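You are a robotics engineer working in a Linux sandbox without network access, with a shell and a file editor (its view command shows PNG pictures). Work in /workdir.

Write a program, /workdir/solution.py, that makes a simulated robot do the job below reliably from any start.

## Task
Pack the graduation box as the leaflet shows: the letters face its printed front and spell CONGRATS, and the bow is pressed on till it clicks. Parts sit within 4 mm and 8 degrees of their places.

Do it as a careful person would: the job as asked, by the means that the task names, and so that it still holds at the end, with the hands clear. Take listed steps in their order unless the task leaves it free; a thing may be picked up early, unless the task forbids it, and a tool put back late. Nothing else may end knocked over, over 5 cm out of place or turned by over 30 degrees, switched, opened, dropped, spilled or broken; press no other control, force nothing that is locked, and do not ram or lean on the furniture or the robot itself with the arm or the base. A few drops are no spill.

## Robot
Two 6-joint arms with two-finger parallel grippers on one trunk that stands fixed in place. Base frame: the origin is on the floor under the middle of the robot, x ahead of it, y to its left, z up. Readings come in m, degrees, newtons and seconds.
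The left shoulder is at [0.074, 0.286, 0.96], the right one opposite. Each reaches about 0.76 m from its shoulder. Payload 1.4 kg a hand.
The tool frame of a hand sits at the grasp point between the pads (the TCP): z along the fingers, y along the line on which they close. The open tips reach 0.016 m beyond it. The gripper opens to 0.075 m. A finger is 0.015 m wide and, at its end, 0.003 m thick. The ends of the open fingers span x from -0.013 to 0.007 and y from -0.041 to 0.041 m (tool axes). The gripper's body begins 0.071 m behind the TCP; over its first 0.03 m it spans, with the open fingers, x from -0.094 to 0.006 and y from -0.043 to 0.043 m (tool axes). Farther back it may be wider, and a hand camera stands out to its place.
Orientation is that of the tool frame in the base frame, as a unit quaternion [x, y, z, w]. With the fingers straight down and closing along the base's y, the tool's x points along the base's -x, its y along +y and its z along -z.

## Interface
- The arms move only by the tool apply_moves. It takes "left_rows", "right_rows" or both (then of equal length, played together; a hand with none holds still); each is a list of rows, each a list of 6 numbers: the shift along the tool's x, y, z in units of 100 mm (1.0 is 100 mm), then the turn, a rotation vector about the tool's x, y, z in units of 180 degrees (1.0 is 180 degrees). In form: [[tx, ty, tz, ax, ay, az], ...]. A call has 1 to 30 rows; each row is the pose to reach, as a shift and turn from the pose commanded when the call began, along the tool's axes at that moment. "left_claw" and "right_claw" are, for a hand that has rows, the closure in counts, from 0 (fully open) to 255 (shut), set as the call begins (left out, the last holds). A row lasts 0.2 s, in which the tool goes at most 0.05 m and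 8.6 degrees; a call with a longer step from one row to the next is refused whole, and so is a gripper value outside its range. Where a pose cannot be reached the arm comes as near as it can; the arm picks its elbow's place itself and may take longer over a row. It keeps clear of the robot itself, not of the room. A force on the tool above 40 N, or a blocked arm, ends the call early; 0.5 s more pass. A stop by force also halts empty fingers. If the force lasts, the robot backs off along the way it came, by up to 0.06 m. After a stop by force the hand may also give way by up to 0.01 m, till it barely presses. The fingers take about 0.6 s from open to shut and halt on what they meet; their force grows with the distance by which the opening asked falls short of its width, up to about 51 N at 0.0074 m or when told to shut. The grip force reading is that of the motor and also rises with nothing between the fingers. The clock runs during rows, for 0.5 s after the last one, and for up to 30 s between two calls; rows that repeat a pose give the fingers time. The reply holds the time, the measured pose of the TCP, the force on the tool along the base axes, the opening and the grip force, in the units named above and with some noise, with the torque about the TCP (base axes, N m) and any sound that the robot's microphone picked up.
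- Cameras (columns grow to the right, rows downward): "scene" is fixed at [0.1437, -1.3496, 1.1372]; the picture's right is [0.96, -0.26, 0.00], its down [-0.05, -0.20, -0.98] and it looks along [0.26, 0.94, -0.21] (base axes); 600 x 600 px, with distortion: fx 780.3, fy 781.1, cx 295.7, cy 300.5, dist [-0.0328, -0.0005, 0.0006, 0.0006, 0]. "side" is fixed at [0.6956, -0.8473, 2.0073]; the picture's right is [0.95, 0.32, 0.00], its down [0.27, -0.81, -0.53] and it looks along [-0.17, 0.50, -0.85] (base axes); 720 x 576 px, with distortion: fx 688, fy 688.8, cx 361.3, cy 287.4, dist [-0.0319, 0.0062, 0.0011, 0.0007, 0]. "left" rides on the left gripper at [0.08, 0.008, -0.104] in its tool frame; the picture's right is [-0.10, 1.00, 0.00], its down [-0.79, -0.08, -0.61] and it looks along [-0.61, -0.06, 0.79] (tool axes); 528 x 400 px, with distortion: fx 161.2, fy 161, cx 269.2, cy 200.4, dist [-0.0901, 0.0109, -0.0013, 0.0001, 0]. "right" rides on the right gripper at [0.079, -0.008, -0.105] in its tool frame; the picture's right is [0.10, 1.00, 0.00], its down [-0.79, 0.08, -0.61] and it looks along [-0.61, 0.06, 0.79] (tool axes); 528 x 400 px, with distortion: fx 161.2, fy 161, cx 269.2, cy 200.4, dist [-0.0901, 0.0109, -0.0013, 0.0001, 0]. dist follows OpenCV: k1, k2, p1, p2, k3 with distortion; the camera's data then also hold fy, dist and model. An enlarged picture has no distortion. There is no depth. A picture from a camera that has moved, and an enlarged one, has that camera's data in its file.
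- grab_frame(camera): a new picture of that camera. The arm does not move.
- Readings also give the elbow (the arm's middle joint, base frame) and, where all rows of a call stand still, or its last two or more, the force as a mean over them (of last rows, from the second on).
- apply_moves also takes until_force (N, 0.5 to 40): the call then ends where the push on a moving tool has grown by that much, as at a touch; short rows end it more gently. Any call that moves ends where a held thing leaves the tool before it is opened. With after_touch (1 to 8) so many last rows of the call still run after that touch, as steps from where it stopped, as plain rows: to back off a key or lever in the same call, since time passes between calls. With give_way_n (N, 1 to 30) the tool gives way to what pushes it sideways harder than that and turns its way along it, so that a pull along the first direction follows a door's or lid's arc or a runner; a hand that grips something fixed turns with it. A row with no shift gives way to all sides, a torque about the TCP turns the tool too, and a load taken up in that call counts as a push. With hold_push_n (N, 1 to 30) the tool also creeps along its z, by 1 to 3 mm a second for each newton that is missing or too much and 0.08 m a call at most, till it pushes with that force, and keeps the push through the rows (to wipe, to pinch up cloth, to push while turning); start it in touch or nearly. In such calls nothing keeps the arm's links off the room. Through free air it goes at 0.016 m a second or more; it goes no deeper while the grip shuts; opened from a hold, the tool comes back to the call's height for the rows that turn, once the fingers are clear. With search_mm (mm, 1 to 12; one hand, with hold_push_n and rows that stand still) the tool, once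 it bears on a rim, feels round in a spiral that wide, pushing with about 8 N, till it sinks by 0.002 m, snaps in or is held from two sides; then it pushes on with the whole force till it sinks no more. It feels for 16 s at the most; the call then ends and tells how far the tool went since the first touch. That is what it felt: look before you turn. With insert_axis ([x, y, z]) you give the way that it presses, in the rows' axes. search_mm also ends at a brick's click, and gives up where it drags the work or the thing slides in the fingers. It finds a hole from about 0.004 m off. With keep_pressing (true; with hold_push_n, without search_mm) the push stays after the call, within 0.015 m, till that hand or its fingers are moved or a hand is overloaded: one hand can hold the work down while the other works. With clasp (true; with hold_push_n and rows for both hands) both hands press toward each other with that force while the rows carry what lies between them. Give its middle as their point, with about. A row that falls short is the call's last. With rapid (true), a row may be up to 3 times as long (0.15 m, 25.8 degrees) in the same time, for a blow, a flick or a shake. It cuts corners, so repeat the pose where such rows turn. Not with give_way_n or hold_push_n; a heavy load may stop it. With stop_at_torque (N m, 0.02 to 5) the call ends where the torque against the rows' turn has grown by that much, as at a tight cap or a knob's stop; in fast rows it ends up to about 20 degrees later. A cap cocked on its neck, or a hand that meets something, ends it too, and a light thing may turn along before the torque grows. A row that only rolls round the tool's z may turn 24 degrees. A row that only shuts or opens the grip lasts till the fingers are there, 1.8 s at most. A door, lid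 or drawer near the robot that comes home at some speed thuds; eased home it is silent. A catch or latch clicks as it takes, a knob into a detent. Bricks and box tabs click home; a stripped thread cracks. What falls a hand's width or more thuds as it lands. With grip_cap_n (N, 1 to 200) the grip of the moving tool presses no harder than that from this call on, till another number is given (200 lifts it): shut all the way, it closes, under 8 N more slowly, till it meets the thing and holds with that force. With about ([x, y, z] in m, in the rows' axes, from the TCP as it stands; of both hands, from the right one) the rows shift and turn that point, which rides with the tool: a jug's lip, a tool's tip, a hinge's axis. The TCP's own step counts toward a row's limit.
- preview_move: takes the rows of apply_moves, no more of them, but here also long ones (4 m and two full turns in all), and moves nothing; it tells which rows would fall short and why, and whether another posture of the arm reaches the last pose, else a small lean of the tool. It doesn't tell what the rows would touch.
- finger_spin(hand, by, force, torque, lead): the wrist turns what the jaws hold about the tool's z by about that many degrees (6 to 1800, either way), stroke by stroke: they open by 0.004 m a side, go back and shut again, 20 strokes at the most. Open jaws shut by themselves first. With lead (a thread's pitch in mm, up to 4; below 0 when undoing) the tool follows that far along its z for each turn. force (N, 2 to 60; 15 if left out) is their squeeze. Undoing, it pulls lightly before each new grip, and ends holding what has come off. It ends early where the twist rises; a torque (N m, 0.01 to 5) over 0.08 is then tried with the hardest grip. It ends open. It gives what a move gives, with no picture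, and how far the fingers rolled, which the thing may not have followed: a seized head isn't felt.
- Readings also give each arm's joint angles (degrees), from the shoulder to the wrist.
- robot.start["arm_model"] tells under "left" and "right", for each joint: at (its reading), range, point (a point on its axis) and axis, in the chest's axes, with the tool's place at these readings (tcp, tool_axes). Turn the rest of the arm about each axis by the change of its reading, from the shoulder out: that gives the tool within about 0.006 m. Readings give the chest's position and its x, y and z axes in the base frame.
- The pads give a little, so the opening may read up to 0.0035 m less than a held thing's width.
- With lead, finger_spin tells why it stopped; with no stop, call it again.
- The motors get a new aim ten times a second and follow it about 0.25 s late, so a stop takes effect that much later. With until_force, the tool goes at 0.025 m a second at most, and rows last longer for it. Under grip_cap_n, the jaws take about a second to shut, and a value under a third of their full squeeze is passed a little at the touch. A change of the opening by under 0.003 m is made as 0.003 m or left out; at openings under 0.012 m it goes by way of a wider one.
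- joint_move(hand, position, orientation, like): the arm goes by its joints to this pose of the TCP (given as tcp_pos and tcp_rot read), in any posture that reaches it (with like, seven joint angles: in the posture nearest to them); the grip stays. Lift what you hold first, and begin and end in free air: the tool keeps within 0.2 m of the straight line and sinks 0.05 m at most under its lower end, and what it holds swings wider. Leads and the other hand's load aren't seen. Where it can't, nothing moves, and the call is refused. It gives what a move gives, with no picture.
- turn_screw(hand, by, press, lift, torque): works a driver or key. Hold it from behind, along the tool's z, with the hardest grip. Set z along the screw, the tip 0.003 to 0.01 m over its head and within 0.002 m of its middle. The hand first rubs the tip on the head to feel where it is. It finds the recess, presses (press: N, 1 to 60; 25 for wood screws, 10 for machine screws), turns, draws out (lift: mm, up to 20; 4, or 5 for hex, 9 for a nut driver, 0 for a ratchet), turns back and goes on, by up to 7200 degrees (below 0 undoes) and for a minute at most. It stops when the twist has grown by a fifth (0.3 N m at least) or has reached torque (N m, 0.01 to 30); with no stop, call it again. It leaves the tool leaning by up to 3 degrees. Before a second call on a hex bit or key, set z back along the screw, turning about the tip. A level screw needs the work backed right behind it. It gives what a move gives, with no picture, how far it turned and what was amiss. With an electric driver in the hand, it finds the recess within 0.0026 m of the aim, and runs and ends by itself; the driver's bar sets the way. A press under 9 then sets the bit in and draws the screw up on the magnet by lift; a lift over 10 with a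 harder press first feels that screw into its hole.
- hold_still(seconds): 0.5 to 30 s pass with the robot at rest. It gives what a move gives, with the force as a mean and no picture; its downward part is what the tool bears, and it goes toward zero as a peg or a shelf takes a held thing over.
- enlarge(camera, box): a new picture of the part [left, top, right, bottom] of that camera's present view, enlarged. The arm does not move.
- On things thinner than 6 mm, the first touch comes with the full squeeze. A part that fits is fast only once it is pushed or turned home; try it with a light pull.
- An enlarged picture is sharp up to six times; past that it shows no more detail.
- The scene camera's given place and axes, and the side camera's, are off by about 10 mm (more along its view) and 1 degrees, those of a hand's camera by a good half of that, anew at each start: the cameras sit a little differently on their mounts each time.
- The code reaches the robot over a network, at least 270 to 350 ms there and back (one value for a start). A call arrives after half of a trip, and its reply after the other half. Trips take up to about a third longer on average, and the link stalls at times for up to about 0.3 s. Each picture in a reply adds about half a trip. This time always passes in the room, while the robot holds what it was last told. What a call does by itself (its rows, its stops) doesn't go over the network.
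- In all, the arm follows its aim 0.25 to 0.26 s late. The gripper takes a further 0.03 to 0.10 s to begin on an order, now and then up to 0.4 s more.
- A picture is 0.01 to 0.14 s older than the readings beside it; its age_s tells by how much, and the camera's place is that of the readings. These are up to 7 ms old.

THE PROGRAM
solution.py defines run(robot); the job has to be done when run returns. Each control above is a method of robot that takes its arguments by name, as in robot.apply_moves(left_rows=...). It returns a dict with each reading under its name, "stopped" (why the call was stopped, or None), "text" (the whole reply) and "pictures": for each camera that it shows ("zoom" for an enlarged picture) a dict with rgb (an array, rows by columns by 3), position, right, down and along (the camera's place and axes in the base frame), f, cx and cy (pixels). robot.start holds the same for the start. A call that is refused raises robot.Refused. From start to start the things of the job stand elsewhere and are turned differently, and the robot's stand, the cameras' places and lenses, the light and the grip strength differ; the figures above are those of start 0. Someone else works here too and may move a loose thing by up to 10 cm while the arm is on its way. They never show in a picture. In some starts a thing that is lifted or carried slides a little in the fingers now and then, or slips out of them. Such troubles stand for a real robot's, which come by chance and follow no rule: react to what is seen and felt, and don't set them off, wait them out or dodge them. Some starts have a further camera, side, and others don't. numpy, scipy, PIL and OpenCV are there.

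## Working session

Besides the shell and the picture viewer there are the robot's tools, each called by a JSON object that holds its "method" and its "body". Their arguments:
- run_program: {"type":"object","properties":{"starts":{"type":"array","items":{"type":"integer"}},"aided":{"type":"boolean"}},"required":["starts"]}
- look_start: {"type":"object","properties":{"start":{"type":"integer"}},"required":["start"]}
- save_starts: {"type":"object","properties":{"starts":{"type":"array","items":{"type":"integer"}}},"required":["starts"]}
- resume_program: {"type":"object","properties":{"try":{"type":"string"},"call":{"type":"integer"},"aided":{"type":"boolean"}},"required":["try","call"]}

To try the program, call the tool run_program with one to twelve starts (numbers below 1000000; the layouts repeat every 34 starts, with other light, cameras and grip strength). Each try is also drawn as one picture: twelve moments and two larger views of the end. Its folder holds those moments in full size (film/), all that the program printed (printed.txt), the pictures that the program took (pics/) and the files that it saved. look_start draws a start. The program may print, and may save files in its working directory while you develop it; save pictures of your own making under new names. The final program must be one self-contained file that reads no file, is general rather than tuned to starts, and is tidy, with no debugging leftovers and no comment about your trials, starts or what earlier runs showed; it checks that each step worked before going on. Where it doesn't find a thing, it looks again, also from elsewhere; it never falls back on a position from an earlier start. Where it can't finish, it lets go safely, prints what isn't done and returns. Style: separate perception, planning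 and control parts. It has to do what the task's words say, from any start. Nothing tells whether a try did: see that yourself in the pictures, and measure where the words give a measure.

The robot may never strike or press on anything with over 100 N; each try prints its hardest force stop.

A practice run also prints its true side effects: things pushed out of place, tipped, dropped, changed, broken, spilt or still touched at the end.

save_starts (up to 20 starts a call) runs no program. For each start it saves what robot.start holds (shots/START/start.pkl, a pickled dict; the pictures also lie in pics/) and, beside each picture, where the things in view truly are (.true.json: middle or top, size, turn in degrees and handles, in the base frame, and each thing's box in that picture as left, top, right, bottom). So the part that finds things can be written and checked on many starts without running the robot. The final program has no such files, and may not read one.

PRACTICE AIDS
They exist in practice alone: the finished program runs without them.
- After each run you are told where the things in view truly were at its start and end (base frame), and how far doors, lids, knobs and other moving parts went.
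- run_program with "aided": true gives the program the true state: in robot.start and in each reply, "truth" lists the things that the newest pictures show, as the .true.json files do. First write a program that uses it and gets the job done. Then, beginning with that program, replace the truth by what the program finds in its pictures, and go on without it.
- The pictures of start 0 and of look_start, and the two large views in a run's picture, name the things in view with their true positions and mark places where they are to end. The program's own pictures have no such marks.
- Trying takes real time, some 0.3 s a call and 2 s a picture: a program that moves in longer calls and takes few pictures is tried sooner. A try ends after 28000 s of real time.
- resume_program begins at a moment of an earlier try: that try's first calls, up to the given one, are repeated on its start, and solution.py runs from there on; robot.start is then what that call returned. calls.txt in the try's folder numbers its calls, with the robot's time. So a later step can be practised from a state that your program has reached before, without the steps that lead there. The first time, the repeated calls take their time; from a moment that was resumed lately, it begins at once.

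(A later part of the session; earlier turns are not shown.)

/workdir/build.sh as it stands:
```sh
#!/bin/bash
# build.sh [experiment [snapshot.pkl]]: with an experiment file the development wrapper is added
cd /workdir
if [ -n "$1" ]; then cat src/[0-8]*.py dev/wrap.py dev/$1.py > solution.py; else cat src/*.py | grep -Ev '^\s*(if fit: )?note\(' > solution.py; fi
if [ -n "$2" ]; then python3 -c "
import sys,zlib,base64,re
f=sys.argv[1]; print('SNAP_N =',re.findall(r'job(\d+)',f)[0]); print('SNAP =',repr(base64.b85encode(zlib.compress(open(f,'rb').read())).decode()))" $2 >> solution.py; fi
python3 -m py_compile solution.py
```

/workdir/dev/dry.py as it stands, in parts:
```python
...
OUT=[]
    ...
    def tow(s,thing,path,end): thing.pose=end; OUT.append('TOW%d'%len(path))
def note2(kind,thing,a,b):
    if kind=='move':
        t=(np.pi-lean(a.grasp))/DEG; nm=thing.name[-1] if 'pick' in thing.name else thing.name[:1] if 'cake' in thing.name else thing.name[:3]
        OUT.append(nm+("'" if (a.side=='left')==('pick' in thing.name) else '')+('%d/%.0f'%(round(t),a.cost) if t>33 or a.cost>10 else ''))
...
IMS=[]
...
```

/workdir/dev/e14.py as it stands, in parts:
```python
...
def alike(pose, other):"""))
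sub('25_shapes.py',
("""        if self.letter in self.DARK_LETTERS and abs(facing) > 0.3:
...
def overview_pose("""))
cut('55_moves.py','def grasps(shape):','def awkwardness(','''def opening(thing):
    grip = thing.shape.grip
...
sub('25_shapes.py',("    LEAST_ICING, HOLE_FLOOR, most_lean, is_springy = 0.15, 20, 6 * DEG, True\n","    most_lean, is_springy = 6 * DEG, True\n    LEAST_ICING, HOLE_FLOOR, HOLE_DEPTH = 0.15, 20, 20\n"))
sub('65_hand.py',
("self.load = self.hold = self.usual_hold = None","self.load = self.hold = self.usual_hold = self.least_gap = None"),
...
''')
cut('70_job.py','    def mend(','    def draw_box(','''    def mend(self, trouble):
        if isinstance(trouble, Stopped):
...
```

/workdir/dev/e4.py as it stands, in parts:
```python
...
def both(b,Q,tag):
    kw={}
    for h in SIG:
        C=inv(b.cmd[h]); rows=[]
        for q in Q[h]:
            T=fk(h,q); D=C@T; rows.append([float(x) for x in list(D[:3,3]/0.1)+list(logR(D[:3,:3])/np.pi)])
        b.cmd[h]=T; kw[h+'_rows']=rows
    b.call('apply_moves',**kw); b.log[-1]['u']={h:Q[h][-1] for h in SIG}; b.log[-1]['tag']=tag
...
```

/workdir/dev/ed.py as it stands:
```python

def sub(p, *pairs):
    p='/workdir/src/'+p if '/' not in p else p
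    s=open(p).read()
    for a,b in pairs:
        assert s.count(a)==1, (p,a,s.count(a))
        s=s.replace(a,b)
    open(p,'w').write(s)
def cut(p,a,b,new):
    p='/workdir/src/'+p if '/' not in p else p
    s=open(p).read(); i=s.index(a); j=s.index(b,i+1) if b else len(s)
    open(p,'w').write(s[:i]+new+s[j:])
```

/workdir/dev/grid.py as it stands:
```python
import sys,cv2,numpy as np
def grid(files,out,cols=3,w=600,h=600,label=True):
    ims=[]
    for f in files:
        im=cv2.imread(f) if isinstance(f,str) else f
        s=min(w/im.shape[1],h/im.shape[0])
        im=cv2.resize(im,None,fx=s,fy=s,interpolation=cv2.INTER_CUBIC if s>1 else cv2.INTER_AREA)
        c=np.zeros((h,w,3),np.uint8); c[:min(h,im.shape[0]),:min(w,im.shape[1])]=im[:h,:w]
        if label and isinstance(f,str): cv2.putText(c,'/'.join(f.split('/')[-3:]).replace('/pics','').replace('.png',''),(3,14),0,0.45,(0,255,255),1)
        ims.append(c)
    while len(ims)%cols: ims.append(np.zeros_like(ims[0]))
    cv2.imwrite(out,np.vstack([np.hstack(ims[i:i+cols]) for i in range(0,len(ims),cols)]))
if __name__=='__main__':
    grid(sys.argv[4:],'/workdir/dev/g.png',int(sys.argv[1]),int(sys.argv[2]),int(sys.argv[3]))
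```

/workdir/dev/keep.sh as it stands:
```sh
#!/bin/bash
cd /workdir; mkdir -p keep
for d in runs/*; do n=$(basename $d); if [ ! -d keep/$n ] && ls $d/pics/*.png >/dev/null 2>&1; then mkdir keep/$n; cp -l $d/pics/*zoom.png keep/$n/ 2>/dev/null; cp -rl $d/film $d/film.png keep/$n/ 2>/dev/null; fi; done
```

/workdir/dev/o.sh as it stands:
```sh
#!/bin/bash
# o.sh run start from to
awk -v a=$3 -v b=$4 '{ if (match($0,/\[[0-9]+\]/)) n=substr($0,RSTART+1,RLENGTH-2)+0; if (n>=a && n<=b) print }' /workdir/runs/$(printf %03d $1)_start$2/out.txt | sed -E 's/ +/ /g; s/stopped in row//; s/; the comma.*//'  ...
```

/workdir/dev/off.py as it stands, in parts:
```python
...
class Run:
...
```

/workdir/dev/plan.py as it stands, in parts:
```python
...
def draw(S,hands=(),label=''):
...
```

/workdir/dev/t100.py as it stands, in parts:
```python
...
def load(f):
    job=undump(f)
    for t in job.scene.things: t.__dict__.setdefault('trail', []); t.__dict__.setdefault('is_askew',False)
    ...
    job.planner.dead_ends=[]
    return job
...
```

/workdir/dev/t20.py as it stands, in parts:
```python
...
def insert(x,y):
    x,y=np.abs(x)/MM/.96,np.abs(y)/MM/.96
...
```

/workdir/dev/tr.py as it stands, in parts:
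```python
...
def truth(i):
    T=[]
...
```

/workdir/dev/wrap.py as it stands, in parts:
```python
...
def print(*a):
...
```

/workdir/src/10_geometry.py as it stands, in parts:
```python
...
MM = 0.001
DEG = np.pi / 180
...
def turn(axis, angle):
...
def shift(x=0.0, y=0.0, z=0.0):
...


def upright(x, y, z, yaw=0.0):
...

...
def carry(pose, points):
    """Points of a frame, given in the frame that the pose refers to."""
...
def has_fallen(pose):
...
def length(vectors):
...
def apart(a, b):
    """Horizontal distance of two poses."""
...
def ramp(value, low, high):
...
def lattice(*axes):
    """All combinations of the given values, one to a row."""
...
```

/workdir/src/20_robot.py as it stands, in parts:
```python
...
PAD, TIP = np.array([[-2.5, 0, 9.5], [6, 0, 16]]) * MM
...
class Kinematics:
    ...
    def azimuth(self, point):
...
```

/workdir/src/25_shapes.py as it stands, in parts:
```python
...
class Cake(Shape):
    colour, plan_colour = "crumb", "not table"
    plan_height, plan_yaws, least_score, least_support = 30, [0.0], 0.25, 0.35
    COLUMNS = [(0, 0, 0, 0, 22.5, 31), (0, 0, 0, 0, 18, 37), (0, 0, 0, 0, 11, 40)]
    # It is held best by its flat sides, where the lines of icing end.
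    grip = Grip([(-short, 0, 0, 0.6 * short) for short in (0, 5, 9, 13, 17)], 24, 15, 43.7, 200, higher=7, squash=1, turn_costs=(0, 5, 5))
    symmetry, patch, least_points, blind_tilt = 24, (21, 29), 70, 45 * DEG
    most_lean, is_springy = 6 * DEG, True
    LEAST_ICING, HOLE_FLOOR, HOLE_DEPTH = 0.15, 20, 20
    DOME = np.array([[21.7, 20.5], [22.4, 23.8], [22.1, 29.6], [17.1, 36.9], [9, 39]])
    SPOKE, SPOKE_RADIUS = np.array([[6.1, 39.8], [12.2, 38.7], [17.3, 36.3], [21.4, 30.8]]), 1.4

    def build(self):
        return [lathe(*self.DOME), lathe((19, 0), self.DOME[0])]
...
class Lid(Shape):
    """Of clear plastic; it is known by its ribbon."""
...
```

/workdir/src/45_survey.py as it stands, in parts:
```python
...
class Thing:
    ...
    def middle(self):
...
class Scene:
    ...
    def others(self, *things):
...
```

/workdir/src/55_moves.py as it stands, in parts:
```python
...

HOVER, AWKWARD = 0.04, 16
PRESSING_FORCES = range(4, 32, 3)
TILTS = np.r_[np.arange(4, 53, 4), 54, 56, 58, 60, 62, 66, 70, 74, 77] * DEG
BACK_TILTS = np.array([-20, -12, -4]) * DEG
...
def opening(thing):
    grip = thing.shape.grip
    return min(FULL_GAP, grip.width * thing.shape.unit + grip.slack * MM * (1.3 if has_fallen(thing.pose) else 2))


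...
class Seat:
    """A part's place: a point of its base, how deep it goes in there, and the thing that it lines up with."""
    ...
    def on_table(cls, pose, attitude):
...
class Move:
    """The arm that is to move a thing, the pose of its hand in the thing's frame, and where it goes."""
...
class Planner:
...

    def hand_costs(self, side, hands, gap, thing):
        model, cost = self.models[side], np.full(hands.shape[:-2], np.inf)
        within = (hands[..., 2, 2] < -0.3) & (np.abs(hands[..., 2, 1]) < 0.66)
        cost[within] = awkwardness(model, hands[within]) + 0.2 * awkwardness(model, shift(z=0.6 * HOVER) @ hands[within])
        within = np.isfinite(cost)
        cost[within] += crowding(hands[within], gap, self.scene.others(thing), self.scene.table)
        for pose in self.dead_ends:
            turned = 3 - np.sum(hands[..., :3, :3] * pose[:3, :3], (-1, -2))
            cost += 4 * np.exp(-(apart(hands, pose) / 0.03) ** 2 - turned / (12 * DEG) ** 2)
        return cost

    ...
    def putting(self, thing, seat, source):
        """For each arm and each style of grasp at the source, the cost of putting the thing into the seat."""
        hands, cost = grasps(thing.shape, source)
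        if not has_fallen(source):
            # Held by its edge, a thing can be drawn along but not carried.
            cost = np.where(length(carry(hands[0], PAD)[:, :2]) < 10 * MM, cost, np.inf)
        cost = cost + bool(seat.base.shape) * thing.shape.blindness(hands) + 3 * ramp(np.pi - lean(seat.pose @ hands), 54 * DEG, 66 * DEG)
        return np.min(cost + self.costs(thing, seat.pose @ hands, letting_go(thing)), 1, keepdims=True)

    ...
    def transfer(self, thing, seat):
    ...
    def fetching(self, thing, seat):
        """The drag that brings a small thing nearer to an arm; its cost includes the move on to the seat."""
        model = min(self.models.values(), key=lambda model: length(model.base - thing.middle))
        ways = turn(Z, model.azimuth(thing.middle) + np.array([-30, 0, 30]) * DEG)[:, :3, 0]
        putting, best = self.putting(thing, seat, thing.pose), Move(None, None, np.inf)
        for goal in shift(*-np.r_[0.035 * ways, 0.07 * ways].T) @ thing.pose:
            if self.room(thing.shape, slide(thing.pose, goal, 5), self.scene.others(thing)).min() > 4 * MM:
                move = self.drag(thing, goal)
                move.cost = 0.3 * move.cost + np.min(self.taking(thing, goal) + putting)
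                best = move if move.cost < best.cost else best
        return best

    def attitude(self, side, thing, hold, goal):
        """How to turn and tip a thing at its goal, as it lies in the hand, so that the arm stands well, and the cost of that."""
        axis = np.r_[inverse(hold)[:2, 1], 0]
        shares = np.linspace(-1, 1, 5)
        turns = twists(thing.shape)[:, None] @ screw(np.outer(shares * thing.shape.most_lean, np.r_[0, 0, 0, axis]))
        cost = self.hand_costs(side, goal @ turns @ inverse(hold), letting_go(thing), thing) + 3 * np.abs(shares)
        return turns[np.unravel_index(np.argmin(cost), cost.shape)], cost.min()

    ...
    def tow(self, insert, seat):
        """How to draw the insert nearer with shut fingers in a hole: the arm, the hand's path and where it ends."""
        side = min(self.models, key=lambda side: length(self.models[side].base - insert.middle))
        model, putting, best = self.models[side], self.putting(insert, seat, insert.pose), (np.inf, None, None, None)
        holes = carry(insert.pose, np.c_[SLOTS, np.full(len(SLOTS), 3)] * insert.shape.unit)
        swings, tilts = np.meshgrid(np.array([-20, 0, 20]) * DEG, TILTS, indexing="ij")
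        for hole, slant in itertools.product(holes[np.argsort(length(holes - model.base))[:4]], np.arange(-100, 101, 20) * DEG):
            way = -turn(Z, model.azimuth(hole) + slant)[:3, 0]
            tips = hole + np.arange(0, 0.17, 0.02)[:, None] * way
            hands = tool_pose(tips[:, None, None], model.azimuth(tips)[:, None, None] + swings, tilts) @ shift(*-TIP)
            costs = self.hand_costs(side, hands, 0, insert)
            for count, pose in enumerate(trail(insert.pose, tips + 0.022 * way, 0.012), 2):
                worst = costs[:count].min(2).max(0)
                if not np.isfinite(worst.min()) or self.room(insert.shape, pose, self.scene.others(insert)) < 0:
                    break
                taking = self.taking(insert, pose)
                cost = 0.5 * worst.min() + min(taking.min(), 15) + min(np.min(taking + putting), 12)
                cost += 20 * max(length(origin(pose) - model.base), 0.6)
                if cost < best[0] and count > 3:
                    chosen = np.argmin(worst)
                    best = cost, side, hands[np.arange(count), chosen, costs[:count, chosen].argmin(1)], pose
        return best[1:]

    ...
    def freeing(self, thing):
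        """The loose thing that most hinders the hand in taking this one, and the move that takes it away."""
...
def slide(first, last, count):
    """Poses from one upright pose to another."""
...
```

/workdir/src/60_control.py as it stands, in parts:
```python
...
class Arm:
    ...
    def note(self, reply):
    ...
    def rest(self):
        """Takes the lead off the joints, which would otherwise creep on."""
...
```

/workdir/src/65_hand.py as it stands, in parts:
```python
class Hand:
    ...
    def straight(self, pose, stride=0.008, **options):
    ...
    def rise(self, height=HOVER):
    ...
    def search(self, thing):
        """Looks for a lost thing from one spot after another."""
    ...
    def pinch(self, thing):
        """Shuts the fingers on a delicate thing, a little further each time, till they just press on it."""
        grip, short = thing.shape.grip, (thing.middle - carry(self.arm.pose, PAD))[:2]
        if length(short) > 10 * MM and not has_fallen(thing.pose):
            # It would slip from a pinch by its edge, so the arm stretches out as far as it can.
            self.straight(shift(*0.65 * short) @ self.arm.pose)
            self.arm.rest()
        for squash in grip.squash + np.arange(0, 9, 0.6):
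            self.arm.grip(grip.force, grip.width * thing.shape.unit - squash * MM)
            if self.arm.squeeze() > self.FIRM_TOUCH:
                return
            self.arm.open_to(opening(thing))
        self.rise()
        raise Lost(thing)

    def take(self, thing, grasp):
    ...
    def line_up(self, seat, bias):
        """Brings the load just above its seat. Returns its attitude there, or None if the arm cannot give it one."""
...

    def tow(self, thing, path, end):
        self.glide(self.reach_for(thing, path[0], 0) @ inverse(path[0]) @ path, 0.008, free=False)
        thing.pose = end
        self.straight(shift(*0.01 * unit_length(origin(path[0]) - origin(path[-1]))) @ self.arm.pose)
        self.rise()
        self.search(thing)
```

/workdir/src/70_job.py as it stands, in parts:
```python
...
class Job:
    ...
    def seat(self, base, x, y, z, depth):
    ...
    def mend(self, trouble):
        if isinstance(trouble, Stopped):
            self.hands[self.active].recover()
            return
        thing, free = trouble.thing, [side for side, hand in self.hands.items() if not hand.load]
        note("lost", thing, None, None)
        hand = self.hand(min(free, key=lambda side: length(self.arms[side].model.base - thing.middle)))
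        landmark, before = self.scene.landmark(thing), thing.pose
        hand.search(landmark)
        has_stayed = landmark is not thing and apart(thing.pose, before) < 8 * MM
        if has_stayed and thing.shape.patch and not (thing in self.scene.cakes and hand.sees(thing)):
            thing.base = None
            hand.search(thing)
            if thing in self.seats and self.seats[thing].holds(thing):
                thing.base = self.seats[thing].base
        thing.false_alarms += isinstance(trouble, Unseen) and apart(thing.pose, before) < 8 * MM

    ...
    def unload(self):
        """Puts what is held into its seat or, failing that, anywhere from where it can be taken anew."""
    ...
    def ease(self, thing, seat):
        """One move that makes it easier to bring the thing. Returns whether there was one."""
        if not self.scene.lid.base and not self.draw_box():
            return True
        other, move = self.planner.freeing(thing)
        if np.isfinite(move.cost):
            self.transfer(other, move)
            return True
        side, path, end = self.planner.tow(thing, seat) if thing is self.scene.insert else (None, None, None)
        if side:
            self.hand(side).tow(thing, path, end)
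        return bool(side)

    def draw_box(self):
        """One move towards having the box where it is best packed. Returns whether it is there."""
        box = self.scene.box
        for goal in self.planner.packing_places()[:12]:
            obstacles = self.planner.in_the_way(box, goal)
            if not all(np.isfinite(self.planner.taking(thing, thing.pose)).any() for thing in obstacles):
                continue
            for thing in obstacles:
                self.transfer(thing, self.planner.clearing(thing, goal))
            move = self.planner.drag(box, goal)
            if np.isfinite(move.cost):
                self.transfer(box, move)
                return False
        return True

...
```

```bash
cd /workdir/dev; python3 - <<'E'
from ed import *
sub('25_shapes.py',("[(-short, 0, 0, 0.6 * short) for short in (0, 5, 9, 13, 17)]","[(0, 0, 0, 0), (-5, 0, 0, 3)]"))
sub('65_hand.py',
("""        grip, short = thing.shape.grip, (thing.middle - carry(self.arm.pose, PAD))[:2]
        if length(short) > 10 * MM and not has_fallen(thing.pose):
            # It would slip from a pinch by its edge, so the arm stretches out as far as it can.
            self.straight(shift(*0.65 * short) @ self.arm.pose)
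            self.arm.rest()
""","""        grip = thing.shape.grip
"""),
("np.arange(0, 9, 0.6)","np.arange(0, 7, 0.6)"),
("""    def tow(self, thing, path, end):
""","""    def rake(self, thing, seat, way):
        \"\"\"Lowers the lid in the hand over the thing and draws it along, just above the table.\"\"\"
        if self.line_up(seat, (0, 0)) is not None:
            low = shift(z=-9 * MM) @ self.arm.pose
            for distance in (0, RAKE_PLAY + RAKE_STROKE, RAKE_STROKE):
                self.straight(shift(*distance * way) @ low, 0.005, free=False)
            self.scene.move(thing, shift(*RAKE_STROKE * way) @ thing.pose)

    def tow(self, thing, path, end):
"""))
sub('55_moves.py',
("""HOVER, AWKWARD = 0.04, 16
""","""HOVER, AWKWARD = 0.04, 16
FAR_OFF, RAKE_STROKE, RAKE_PLAY = 0.7, 0.05, 0.018
"""),
("""        if not has_fallen(source):
            # Held by its edge, a thing can be drawn along but not carried.
            cost = np.where(length(carry(hands[0], PAD)[:, :2]) < 10 * MM, cost, np.inf)
""",""),
("""        model = min(self.models.values(), key=lambda model: length(model.base - thing.middle))
        ways = turn(Z, model.azimuth(thing.middle) + np.array([-30, 0, 30]) * DEG)[:, :3, 0]
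""","""        ways = turn(Z, self.models[self.nearest(thing)].azimuth(thing.middle) + np.array([-30, 0, 30]) * DEG)[:, :3, 0]
"""),
("""    def hand_costs(self""","""    def nearest(self, thing, sides=("left", "right")):
        return min(sides, key=lambda side: length(self.models[side].base - thing.middle))

    def hand_costs(self"""),
("""        side = min(self.models, key=lambda side: length(self.models[side].base - insert.middle))
""","""        side = self.nearest(insert)
"""),
("""    def attitude(self, side""","""    def raking(self, thing):
        \"\"\"The move that brings the lid over a thing that stands too far off, and the way in which to draw both.\"\"\"
        lid, model, best = self.scene.lid, self.models[self.nearest(thing)], (Move(None, None, np.inf), None)
        if lid.base or thing not in self.scene.loose_things or length((thing.middle - model.base)[:2]) < FAR_OFF:
            return best
        inside = np.array(Lid.HALF) * lid.shape.unit - thing.shape.radius - RAKE_PLAY
        for slant, quarters, share in lattice(np.arange(-45, 46, 15) * DEG, [0, 1], np.linspace(-1, 1, 5)):
            frame = upright(*thing.middle[:2], self.scene.table, model.azimuth(thing.middle) + slant)
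            pose, way = frame @ upright(*np.roll(inside, int(quarters)) * [-1, share], 0, quarters * np.pi / 2), -frame[:3, 0]
            room = self.room(lid.shape, slide(pose, shift(*(RAKE_PLAY + RAKE_STROKE) * way) @ pose, 5), self.scene.others(thing, lid)).min()
            if room > 5 * MM:
                move = self.transfer(lid, Seat.on_table(pose, np.eye(4)))
                move.cost += 8 * slant ** 2 + 5 * ramp(room, 0.03, 0)
                best = (move, way) if move.cost < best[0].cost else best
        return best

    def attitude(self, side"""))
sub('70_job.py',
("""self.hand(min(free, key=lambda side: length(self.arms[side].model.base - thing.middle)))""","""self.hand(self.planner.nearest(thing, free))"""))
cut('70_job.py','        if not self.scene.lid.base and not self.draw_box():','    def draw_box','''        has_moved_box = not self.scene.lid.base and not self.draw_box()
        return has_moved_box or self.rake(thing) or self.free(thing) or thing is self.scene.insert and self.tow(thing, seat)

    def rake(self, thing):
        lid, (move, way) = self.scene.lid, self.planner.raking(thing)
        if np.isfinite(move.cost):
            hand, before = self.hand(move.side), thing.pose
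            hand.search(thing)
            if apart(thing.pose, before) < 6 * MM:
                self.destination = Seat.on_table(lid.pose, np.eye(4))
                note("move", lid, move, None)
                hand.take(lid, move.grasp)
                hand.rise()
                hand.rake(thing, move.seat, way)
                self.unload()
        return np.isfinite(move.cost)

    def free(self, thing):
        other, move = self.planner.freeing(thing)
        if np.isfinite(move.cost):
            self.transfer(other, move)
        return np.isfinite(move.cost)

    def tow(self, insert, seat):
        side, path, end = self.planner.tow(insert, seat)
        if side:
            self.hand(side).tow(insert, path, end)
        return bool(side)

''')
sub('/workdir/dev/dry.py',("def note2(","""    def search(s,thing): pass
    def rake(s,thing,seat,way): OUT.append('RAKE'); s.scene.move(thing,shift(*RAKE_STROKE*way)@thing.pose); p=s.load.pose; s.load.pose=seat.pose; IMS.append(draw(s.scene,(),'rake')); s.load.pose=p
def note2("""))
E
python3 dry.py 23 24
```

```text
23 < l>t18/19 bow>t31/14 box'(0.50,-0.04,2) ins' l36/3 r36/3 l44/5 lid60/10 RAKE>t0/20 l56/7(0.65,0.15,102) l44/5 c36/3 lid54/14>t17/15 14s
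24 < r>t22/14 l>t24/14 bow>t44/14 box(0.52,0.07,2) ins'44/15 c58/10(0.62,0.64,104) c44/6 C' O' R' lid48/7>t15/14 13s
```

View /workdir/dev/g.png

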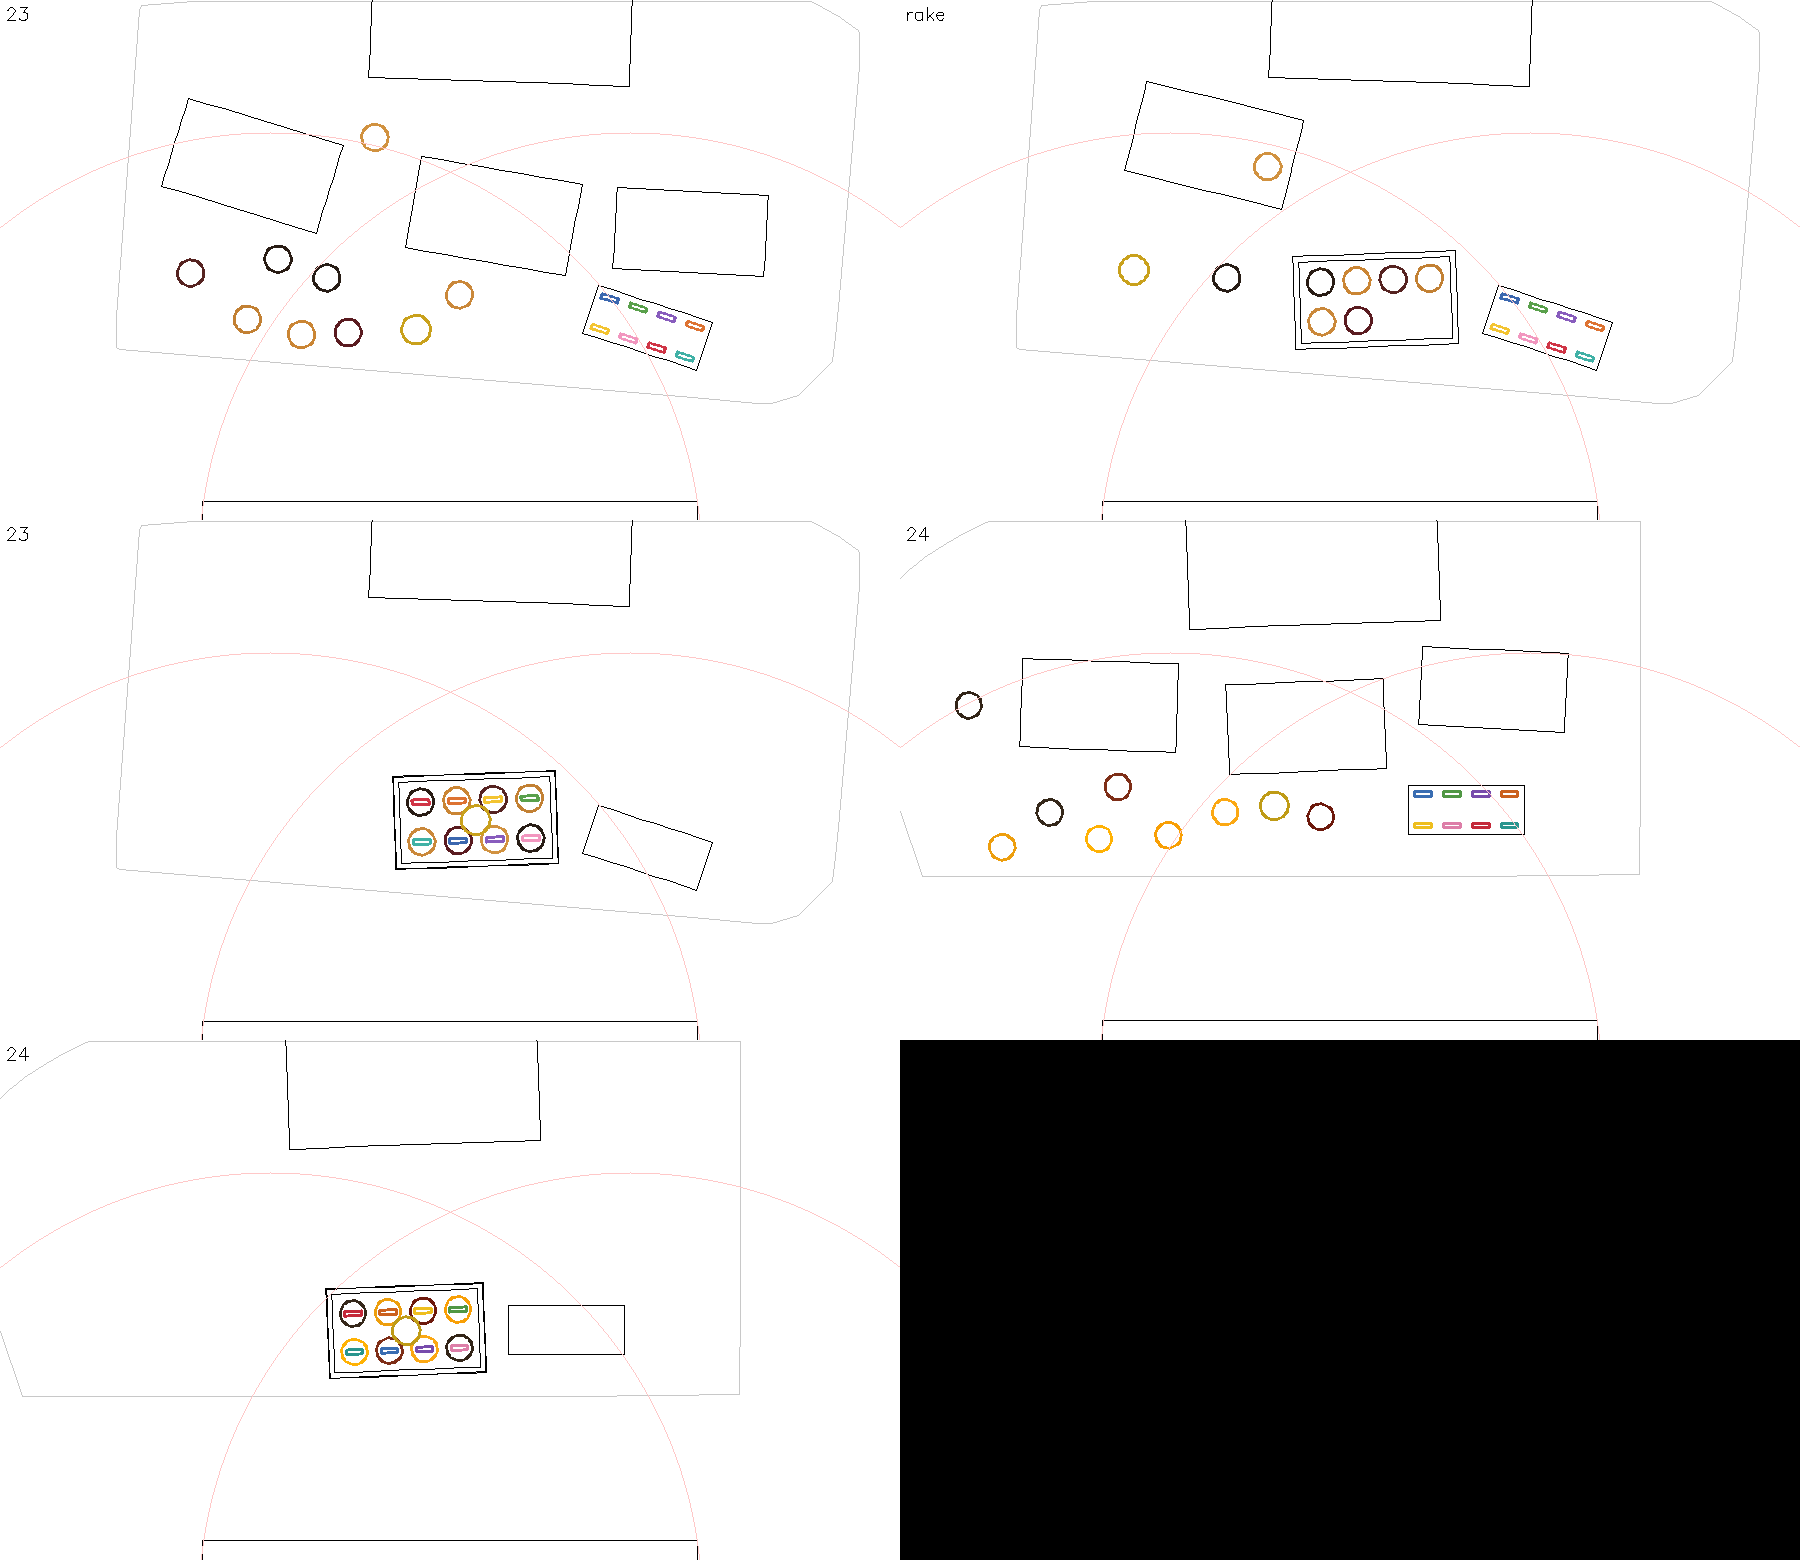

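```bash
cd /workdir; ./build.sh x7 runs/078_start57/job487.pkl
```

```text
(no output)
```

{"method": "resume_program", "body": {"try": "runs/078_start57", "call": 487, "aided": true}}

```text
start 57: the program ran to its end; ended at 1949 s after 620 calls; force stops 0; side effects: none; picture: runs/080_start57/film.png
truly, at the start (base frame, m): graduation gift box middle [0.64, -0.074, 0.756], turned -100.0 degrees; card insert middle [0.615, -0.404, 0.761], turned -94.0 degrees; chocolate bite cake middle [0.568, 0.286, 0.763], turned -107.0 degrees; lemon bite cake middle [0.468, 0.338, 0.763], turned -3.0 degrees; red velvet bite cake middle [0.445, 0.169, 0.763], turned 94.0 degrees; lemon bite cake middle [0.505, -0.018, 0.763], turned 93.0 degrees; lemon bite cake middle [0.442, 0.247, 0.763], turned 21.0 degrees; red velvet bite cake middle [0.546, 0.431, 0.763], turned 172.0 degrees; lemon bite cake middle [0.767, 0.122, 0.763], turned 125.0 degrees; chocolate bite cake middle [0.537, 0.205, 0.763], turned -53.0 degrees; red letter pick middle [0.416, -0.346, 0.775], turned -108.0 degrees; orange letter pick middle [0.451, -0.412, 0.775], turned -108.0 degrees; yellow letter pick middle [0.448, -0.251, 0.775], turned -108.0 degrees; green letter pick middle [0.482, -0.314, 0.775], turned -108.0 degrees; teal letter pick middle [0.401, -0.396, 0.775], turned -108.0 degrees; blue letter pick middle [0.497, -0.266, 0.775], turned -108.0 degrees
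truly, at the end (base frame, m): graduation gift box middle [0.504, -0.045, 0.756], turned -89.0 degrees; card insert middle [0.505, -0.045, 0.764], turned -89.0 degrees; chocolate bite cake middle [0.535, 0.048, 0.767], turned -154.0 degrees; lemon bite cake middle [0.47, 0.047, 0.767], turned -66.0 degrees; red velvet bite cake middle [0.47, -0.016, 0.767], turned 70.0 degrees; lemon bite cake middle [0.538, -0.014, 0.767], turned 114.0 degrees; lemon bite cake middle [0.54, -0.135, 0.767], turned -34.0 degrees; red velvet bite cake middle [0.54, -0.075, 0.767], turned 114.0 degrees; lemon bite cake middle [0.472, -0.077, 0.767], turned 129.0 degrees; chocolate bite cake middle [0.473, -0.136, 0.767], turned -111.0 degrees; red letter pick middle [0.535, 0.048, 0.794], turned -89.0 degrees; orange letter pick middle [0.537, -0.016, 0.794], turned -89.0 degrees; yellow letter pick middle [0.539, -0.074, 0.794], turned -89.0 degrees; green letter pick middle [0.539, -0.135, 0.794], turned -89.0 degrees; teal letter pick middle [0.469, 0.046, 0.794], turned -85.0 degrees; blue letter pick middle [0.469, -0.017, 0.794], turned -89.0 degrees
[584] lost chocolate cake; [1102] snap']; DONE
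```

```bash
cd /workdir/dev; ./o.sh 80 57 0 600 150; python3 - <<'E'
from off import *
R=Run(80,57); last=None
for n,name,kw,e in R.log:
    if n<600 and name=='enlarge':
        for t in e.get('truth',[]):
            if 'lemon' in t['name'] and t['centre'][0]>0.6 and (t['centre'],t.get('tilt'))!=last: print(n,t['centre'],t['yaw'],t.get('tilt'),end=' | '); last=(t['centre'],t.get('tilt'))
E
```

```text
[494] seen lemon cake ['0.84/344/2', '0.83/331/2', '0.41/195/58', '0.41/80/108'] 0
[495] again lemon cake sup 0.85 n 217 d -10.0 -0.4 1.4 | 0.0 0.6 -1.2 | truth -0.2 2.2 0.8 yaw 22.4
== lid left tilt 60 cost 9.8 lean 0 hand 59 -> table lean 0
[498] locate lid sup 1.00 n 42 d 2.5 -1.4 -0.6 | 0.2 0.0 0.2
[500] locate lid sup 1.00 n 109 d -5.4 -1.0 3.6 | 0.2 -0.1 0.1
[502] down lid err -0.4 1.6 1.3 | -0.0 0.1 -0.0 gap 44.6 grip 0.1 F -0.8 0.4 0.0 J3 67
[504] locate lid sup 0.99 n 126 d -0.2 0.2 -2.1 | 0.2 -0.2 -0.1
[505] gripped lid err 0.4 0.9 4.0 | -0.2 0.0 0.5 gap 20.6 grip 16.2 F 0.3 0.4 0.8 J3 67
[510] hold lid sup 0.97 n 157 d 0.2 0.3 0.4 | 0.4 -0.1 -0.1
[510] miss lid max 9.6 z 74.8 77.0
[511] hover lid err -1.7 0.7 -3.5 | -0.1 0.8 -0.2 gap 20.6 grip 16.4 F 0.4 -0.7 -0.2 J3 42
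[513] hold lid sup 0.99 n 157 d 0.1 0.2 0.4 | 0.3 -0.1 -0.2
[513] miss lid max 2.2 z -4.7 -2.1
[520] hold lid sup 1.00 n 150 d 2.2 -0.0 0.5 | 0.1 -1.5 -1.2
[520] miss lid max 4.8 z 76.4 80.4
[521] hover lid err -0.9 2.0 -1.2 | 0.1 0.1 -0.0 gap 20.5 grip 16.5 F 0.6 0.3 0.3 J3 63
[523] hold lid sup 1.00 n 150 d 2.3 -0.0 0.4 | 0.1 -1.5 -1.2
[523] miss lid max 1.5 z -1.5 -1.1
[524] seated lid err -0.2 1.5 1.6 | 0.1 0.0 0.2 gap 20.5 grip 17.2 F -2.2 0.1 1.1 J3 63
[526] hold lid sup 1.00 n 150 d 2.4 0.4 0.4 | 0.4 -1.6 -1.5
[526] miss lid max 2.1 z 0.6 2.0
[530] locate lid sup 0.98 n 111 d -0.2 0.8 2.3 | 0.2 0.4 0.2
[530] result lemon cake -205.7 262.7 -3.1 yaw -32.8 False
== lemon cake left tilt 56 cost 7.5 lean 0 hand 56 -> table lean 0
[533] locate lemon cake sup 0.77 n 294 d -11.3 -1.4 -1.2 | 0.1 0.2 9.6 | truth 0.8 2.1 -1.8 yaw -21.8
[535] locate lemon cake sup 0.71 n 245 d -4.4 0.5 0.2 | 0.2 0.8 1.5 | truth -3.4 2.5 -1.6 yaw -20.3
[537] down lemon cake err 1.9 1.5 2.6 | -0.2 -0.2 -0.1 gap 60.5 grip 0.2 F -4.2 1.4 1.3 J3 54
[539] locate lemon cake sup 0.77 n 251 d -1.7 -0.5 -0.1 | -0.1 0.1 -0.8 | truth -5.3 2.2 -1.6 yaw -21.2
 [540] STOPPED [' 2 (left hand): the held thing left the tool
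[544] gripped lemon cake err 3.5 1.1 2.5 | -0.1 -0.3 -0.1 gap 40.3 grip 2.0 F 0.2 0.1 -0.2 J3 54
[549] locate lemon cake sup 0.68 n 239 d 1.9 0.8 -0.9 | 0.0 0.6 1.1 | truth -2.4 2.6 -1.4 yaw -21.0
[549] result lemon cake -213.9 178.2 -4.0 yaw -21.4 False
== lemon cake left tilt 40 cost 3.7 
[553] locate lemon cake sup 0.86 n 195 d 2.4 -0.4 0.5 | 0.2 0.0 -1.0 | truth -0.2 2.1 -1.0 yaw -22.0
[555] locate lemon cake sup 0.77 n 271 d -2.0 0.5 -0.7 | 0.5 1.0 -0.3 | truth -1.8 2.5 -1.7 yaw -22.3
[557] down lemon cake err 0.7 0.1 1.4 | 0.1 -0.2 -0.0 gap 60.3 grip 0.0 F -0.1 -0.5 1.3 J3 64
[559] locate lemon cake sup 0.76 n 271 d -2.6 0.3 1.0 | 0.0 0.2 -0.2 | truth -4.7 2.9 -0.7 yaw 22.5
[564] gripped lemon cake err 3.6 -0.1 0.3 | -0.2 -0.2 0.1 gap 40.0 grip 1.2 F 0.3 -0.7 0.4 J3 64
[569] hold lemon cake sup 0.80 n 183 d 2.6 -0.3 -0.2 | -0.2 -1.0 -0.0 | truth -2.2 1.7 -0.9 yaw 22.4
[570] locate box sup 0.97 n 200 d 0.9 -0.2 0.1 | -0.0 0.0 0.1 | truth -0.2 0.3 -2.3 yaw -89.5
[570] miss lemon cake max 0.9 z 49.8 49.8
[571] hover lemon cake err -1.1 0.3 -1.0 | 0.1 0.6 -0.0 gap 40.0 grip 1.0 F -0.3 -0.2 1.2 J3 82
[573] hold lemon cake sup 0.85 n 184 d 2.2 -1.1 -0.2 | -0.7 -0.9 -1.0 | truth -1.7 1.1 -0.5 yaw 21.5
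[574] locate box sup 1.00 n 183 d -0.4 -0.1 0.0 | 0.1 -0.0 0.1 | truth -0.6 0.1 -2.3 yaw -89.4
[574] miss lemon cake max 0.9 z -0.6 -0.6
[575] seated lemon cake err -0.1 0.6 0.5 | -0.2 0.1 -0.1 gap 40.0 grip 0.5 F 0.3 0.8 1.5 J3 82
[577] hold lemon cake sup 0.70 n 111 d 2.4 -1.3 -1.0 | 0.1 0.3 -1.2 | truth -2.3 1.4 -2.0 yaw 21.4
[577] miss lemon cake max 0.8 z -0.4 -0.4
[580] locate lemon cake sup 0.68 n 196 d 1.4 -0.3 -0.5 | 0.2 0.9 0.7 | truth 0.4 1.0 -2.4 yaw 21.9
[580] result lemon cake -0.1 2.0 -0.5 yaw -29.7 True
== chocolate cake left tilt 36 cost 3.0 
[584] locate chocolate sup 0.00 n 203 d 0.0 0.0 0.0 | 0.0 0.0 0.0 | truth 3.9 -90.4 -0.6 yaw 21.0
[584] LOST chocolate cake
[591] seen chocolate cake ['0.95/328/0', '0.55/176/139', '0.65/98/119', '0.58/97/88'] 0
[592] again chocolate sup 0.92 n 227 d -2.3 -1.7 0.5 | 0.1 -0.3 0.0 | truth -1.8 -0.3 -0.1 yaw 22.4
== chocolate cake left tilt 36 cost 3.0 
[595] locate chocolate sup 0.90 n 236 d -1.4 0.6 0.4 | 0.2 -0.3 0.1 | truth -1.0 2.0 -0.2 yaw -22.4
[597] locate chocolate sup 0.77 n 274 d -2.2 -0.8 -0.9 | -0.2 1.0 -0.4 | truth -2.7 1.4 -1.1 yaw 22.1
[599] down chocolate err 0.1 0.9 -1.0 | -0.0 0.0 0.2 gap 61.0 grip 0.0 F 1.2 -0.1 0.8 J3 107
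491 [0.767, 0.122, 0.763] 125.0 0 | 520 [0.716, 0.133, 0.763] 135.0 0 | 549 [0.646, 0.14, 0.763] 136.0 0 | 
```

```bash
cd /workdir; ./build.sh; cp solution.py keep/final_081.py; grep -n "note(" solution.py | head; python3 -m pyflakes solution.py 2>&1 | head; wc -l solution.py
```

```text
2088:        self.note(robot.start)
2092:    def note(self, reply):
2129:            self.note(self.robot.apply_moves(**options))
2145:            self.note(self.robot.joint_move(hand=self.side, position=origin(pose).tolist(),
python3.13: No module named pyflakes
2817 solution.py
```

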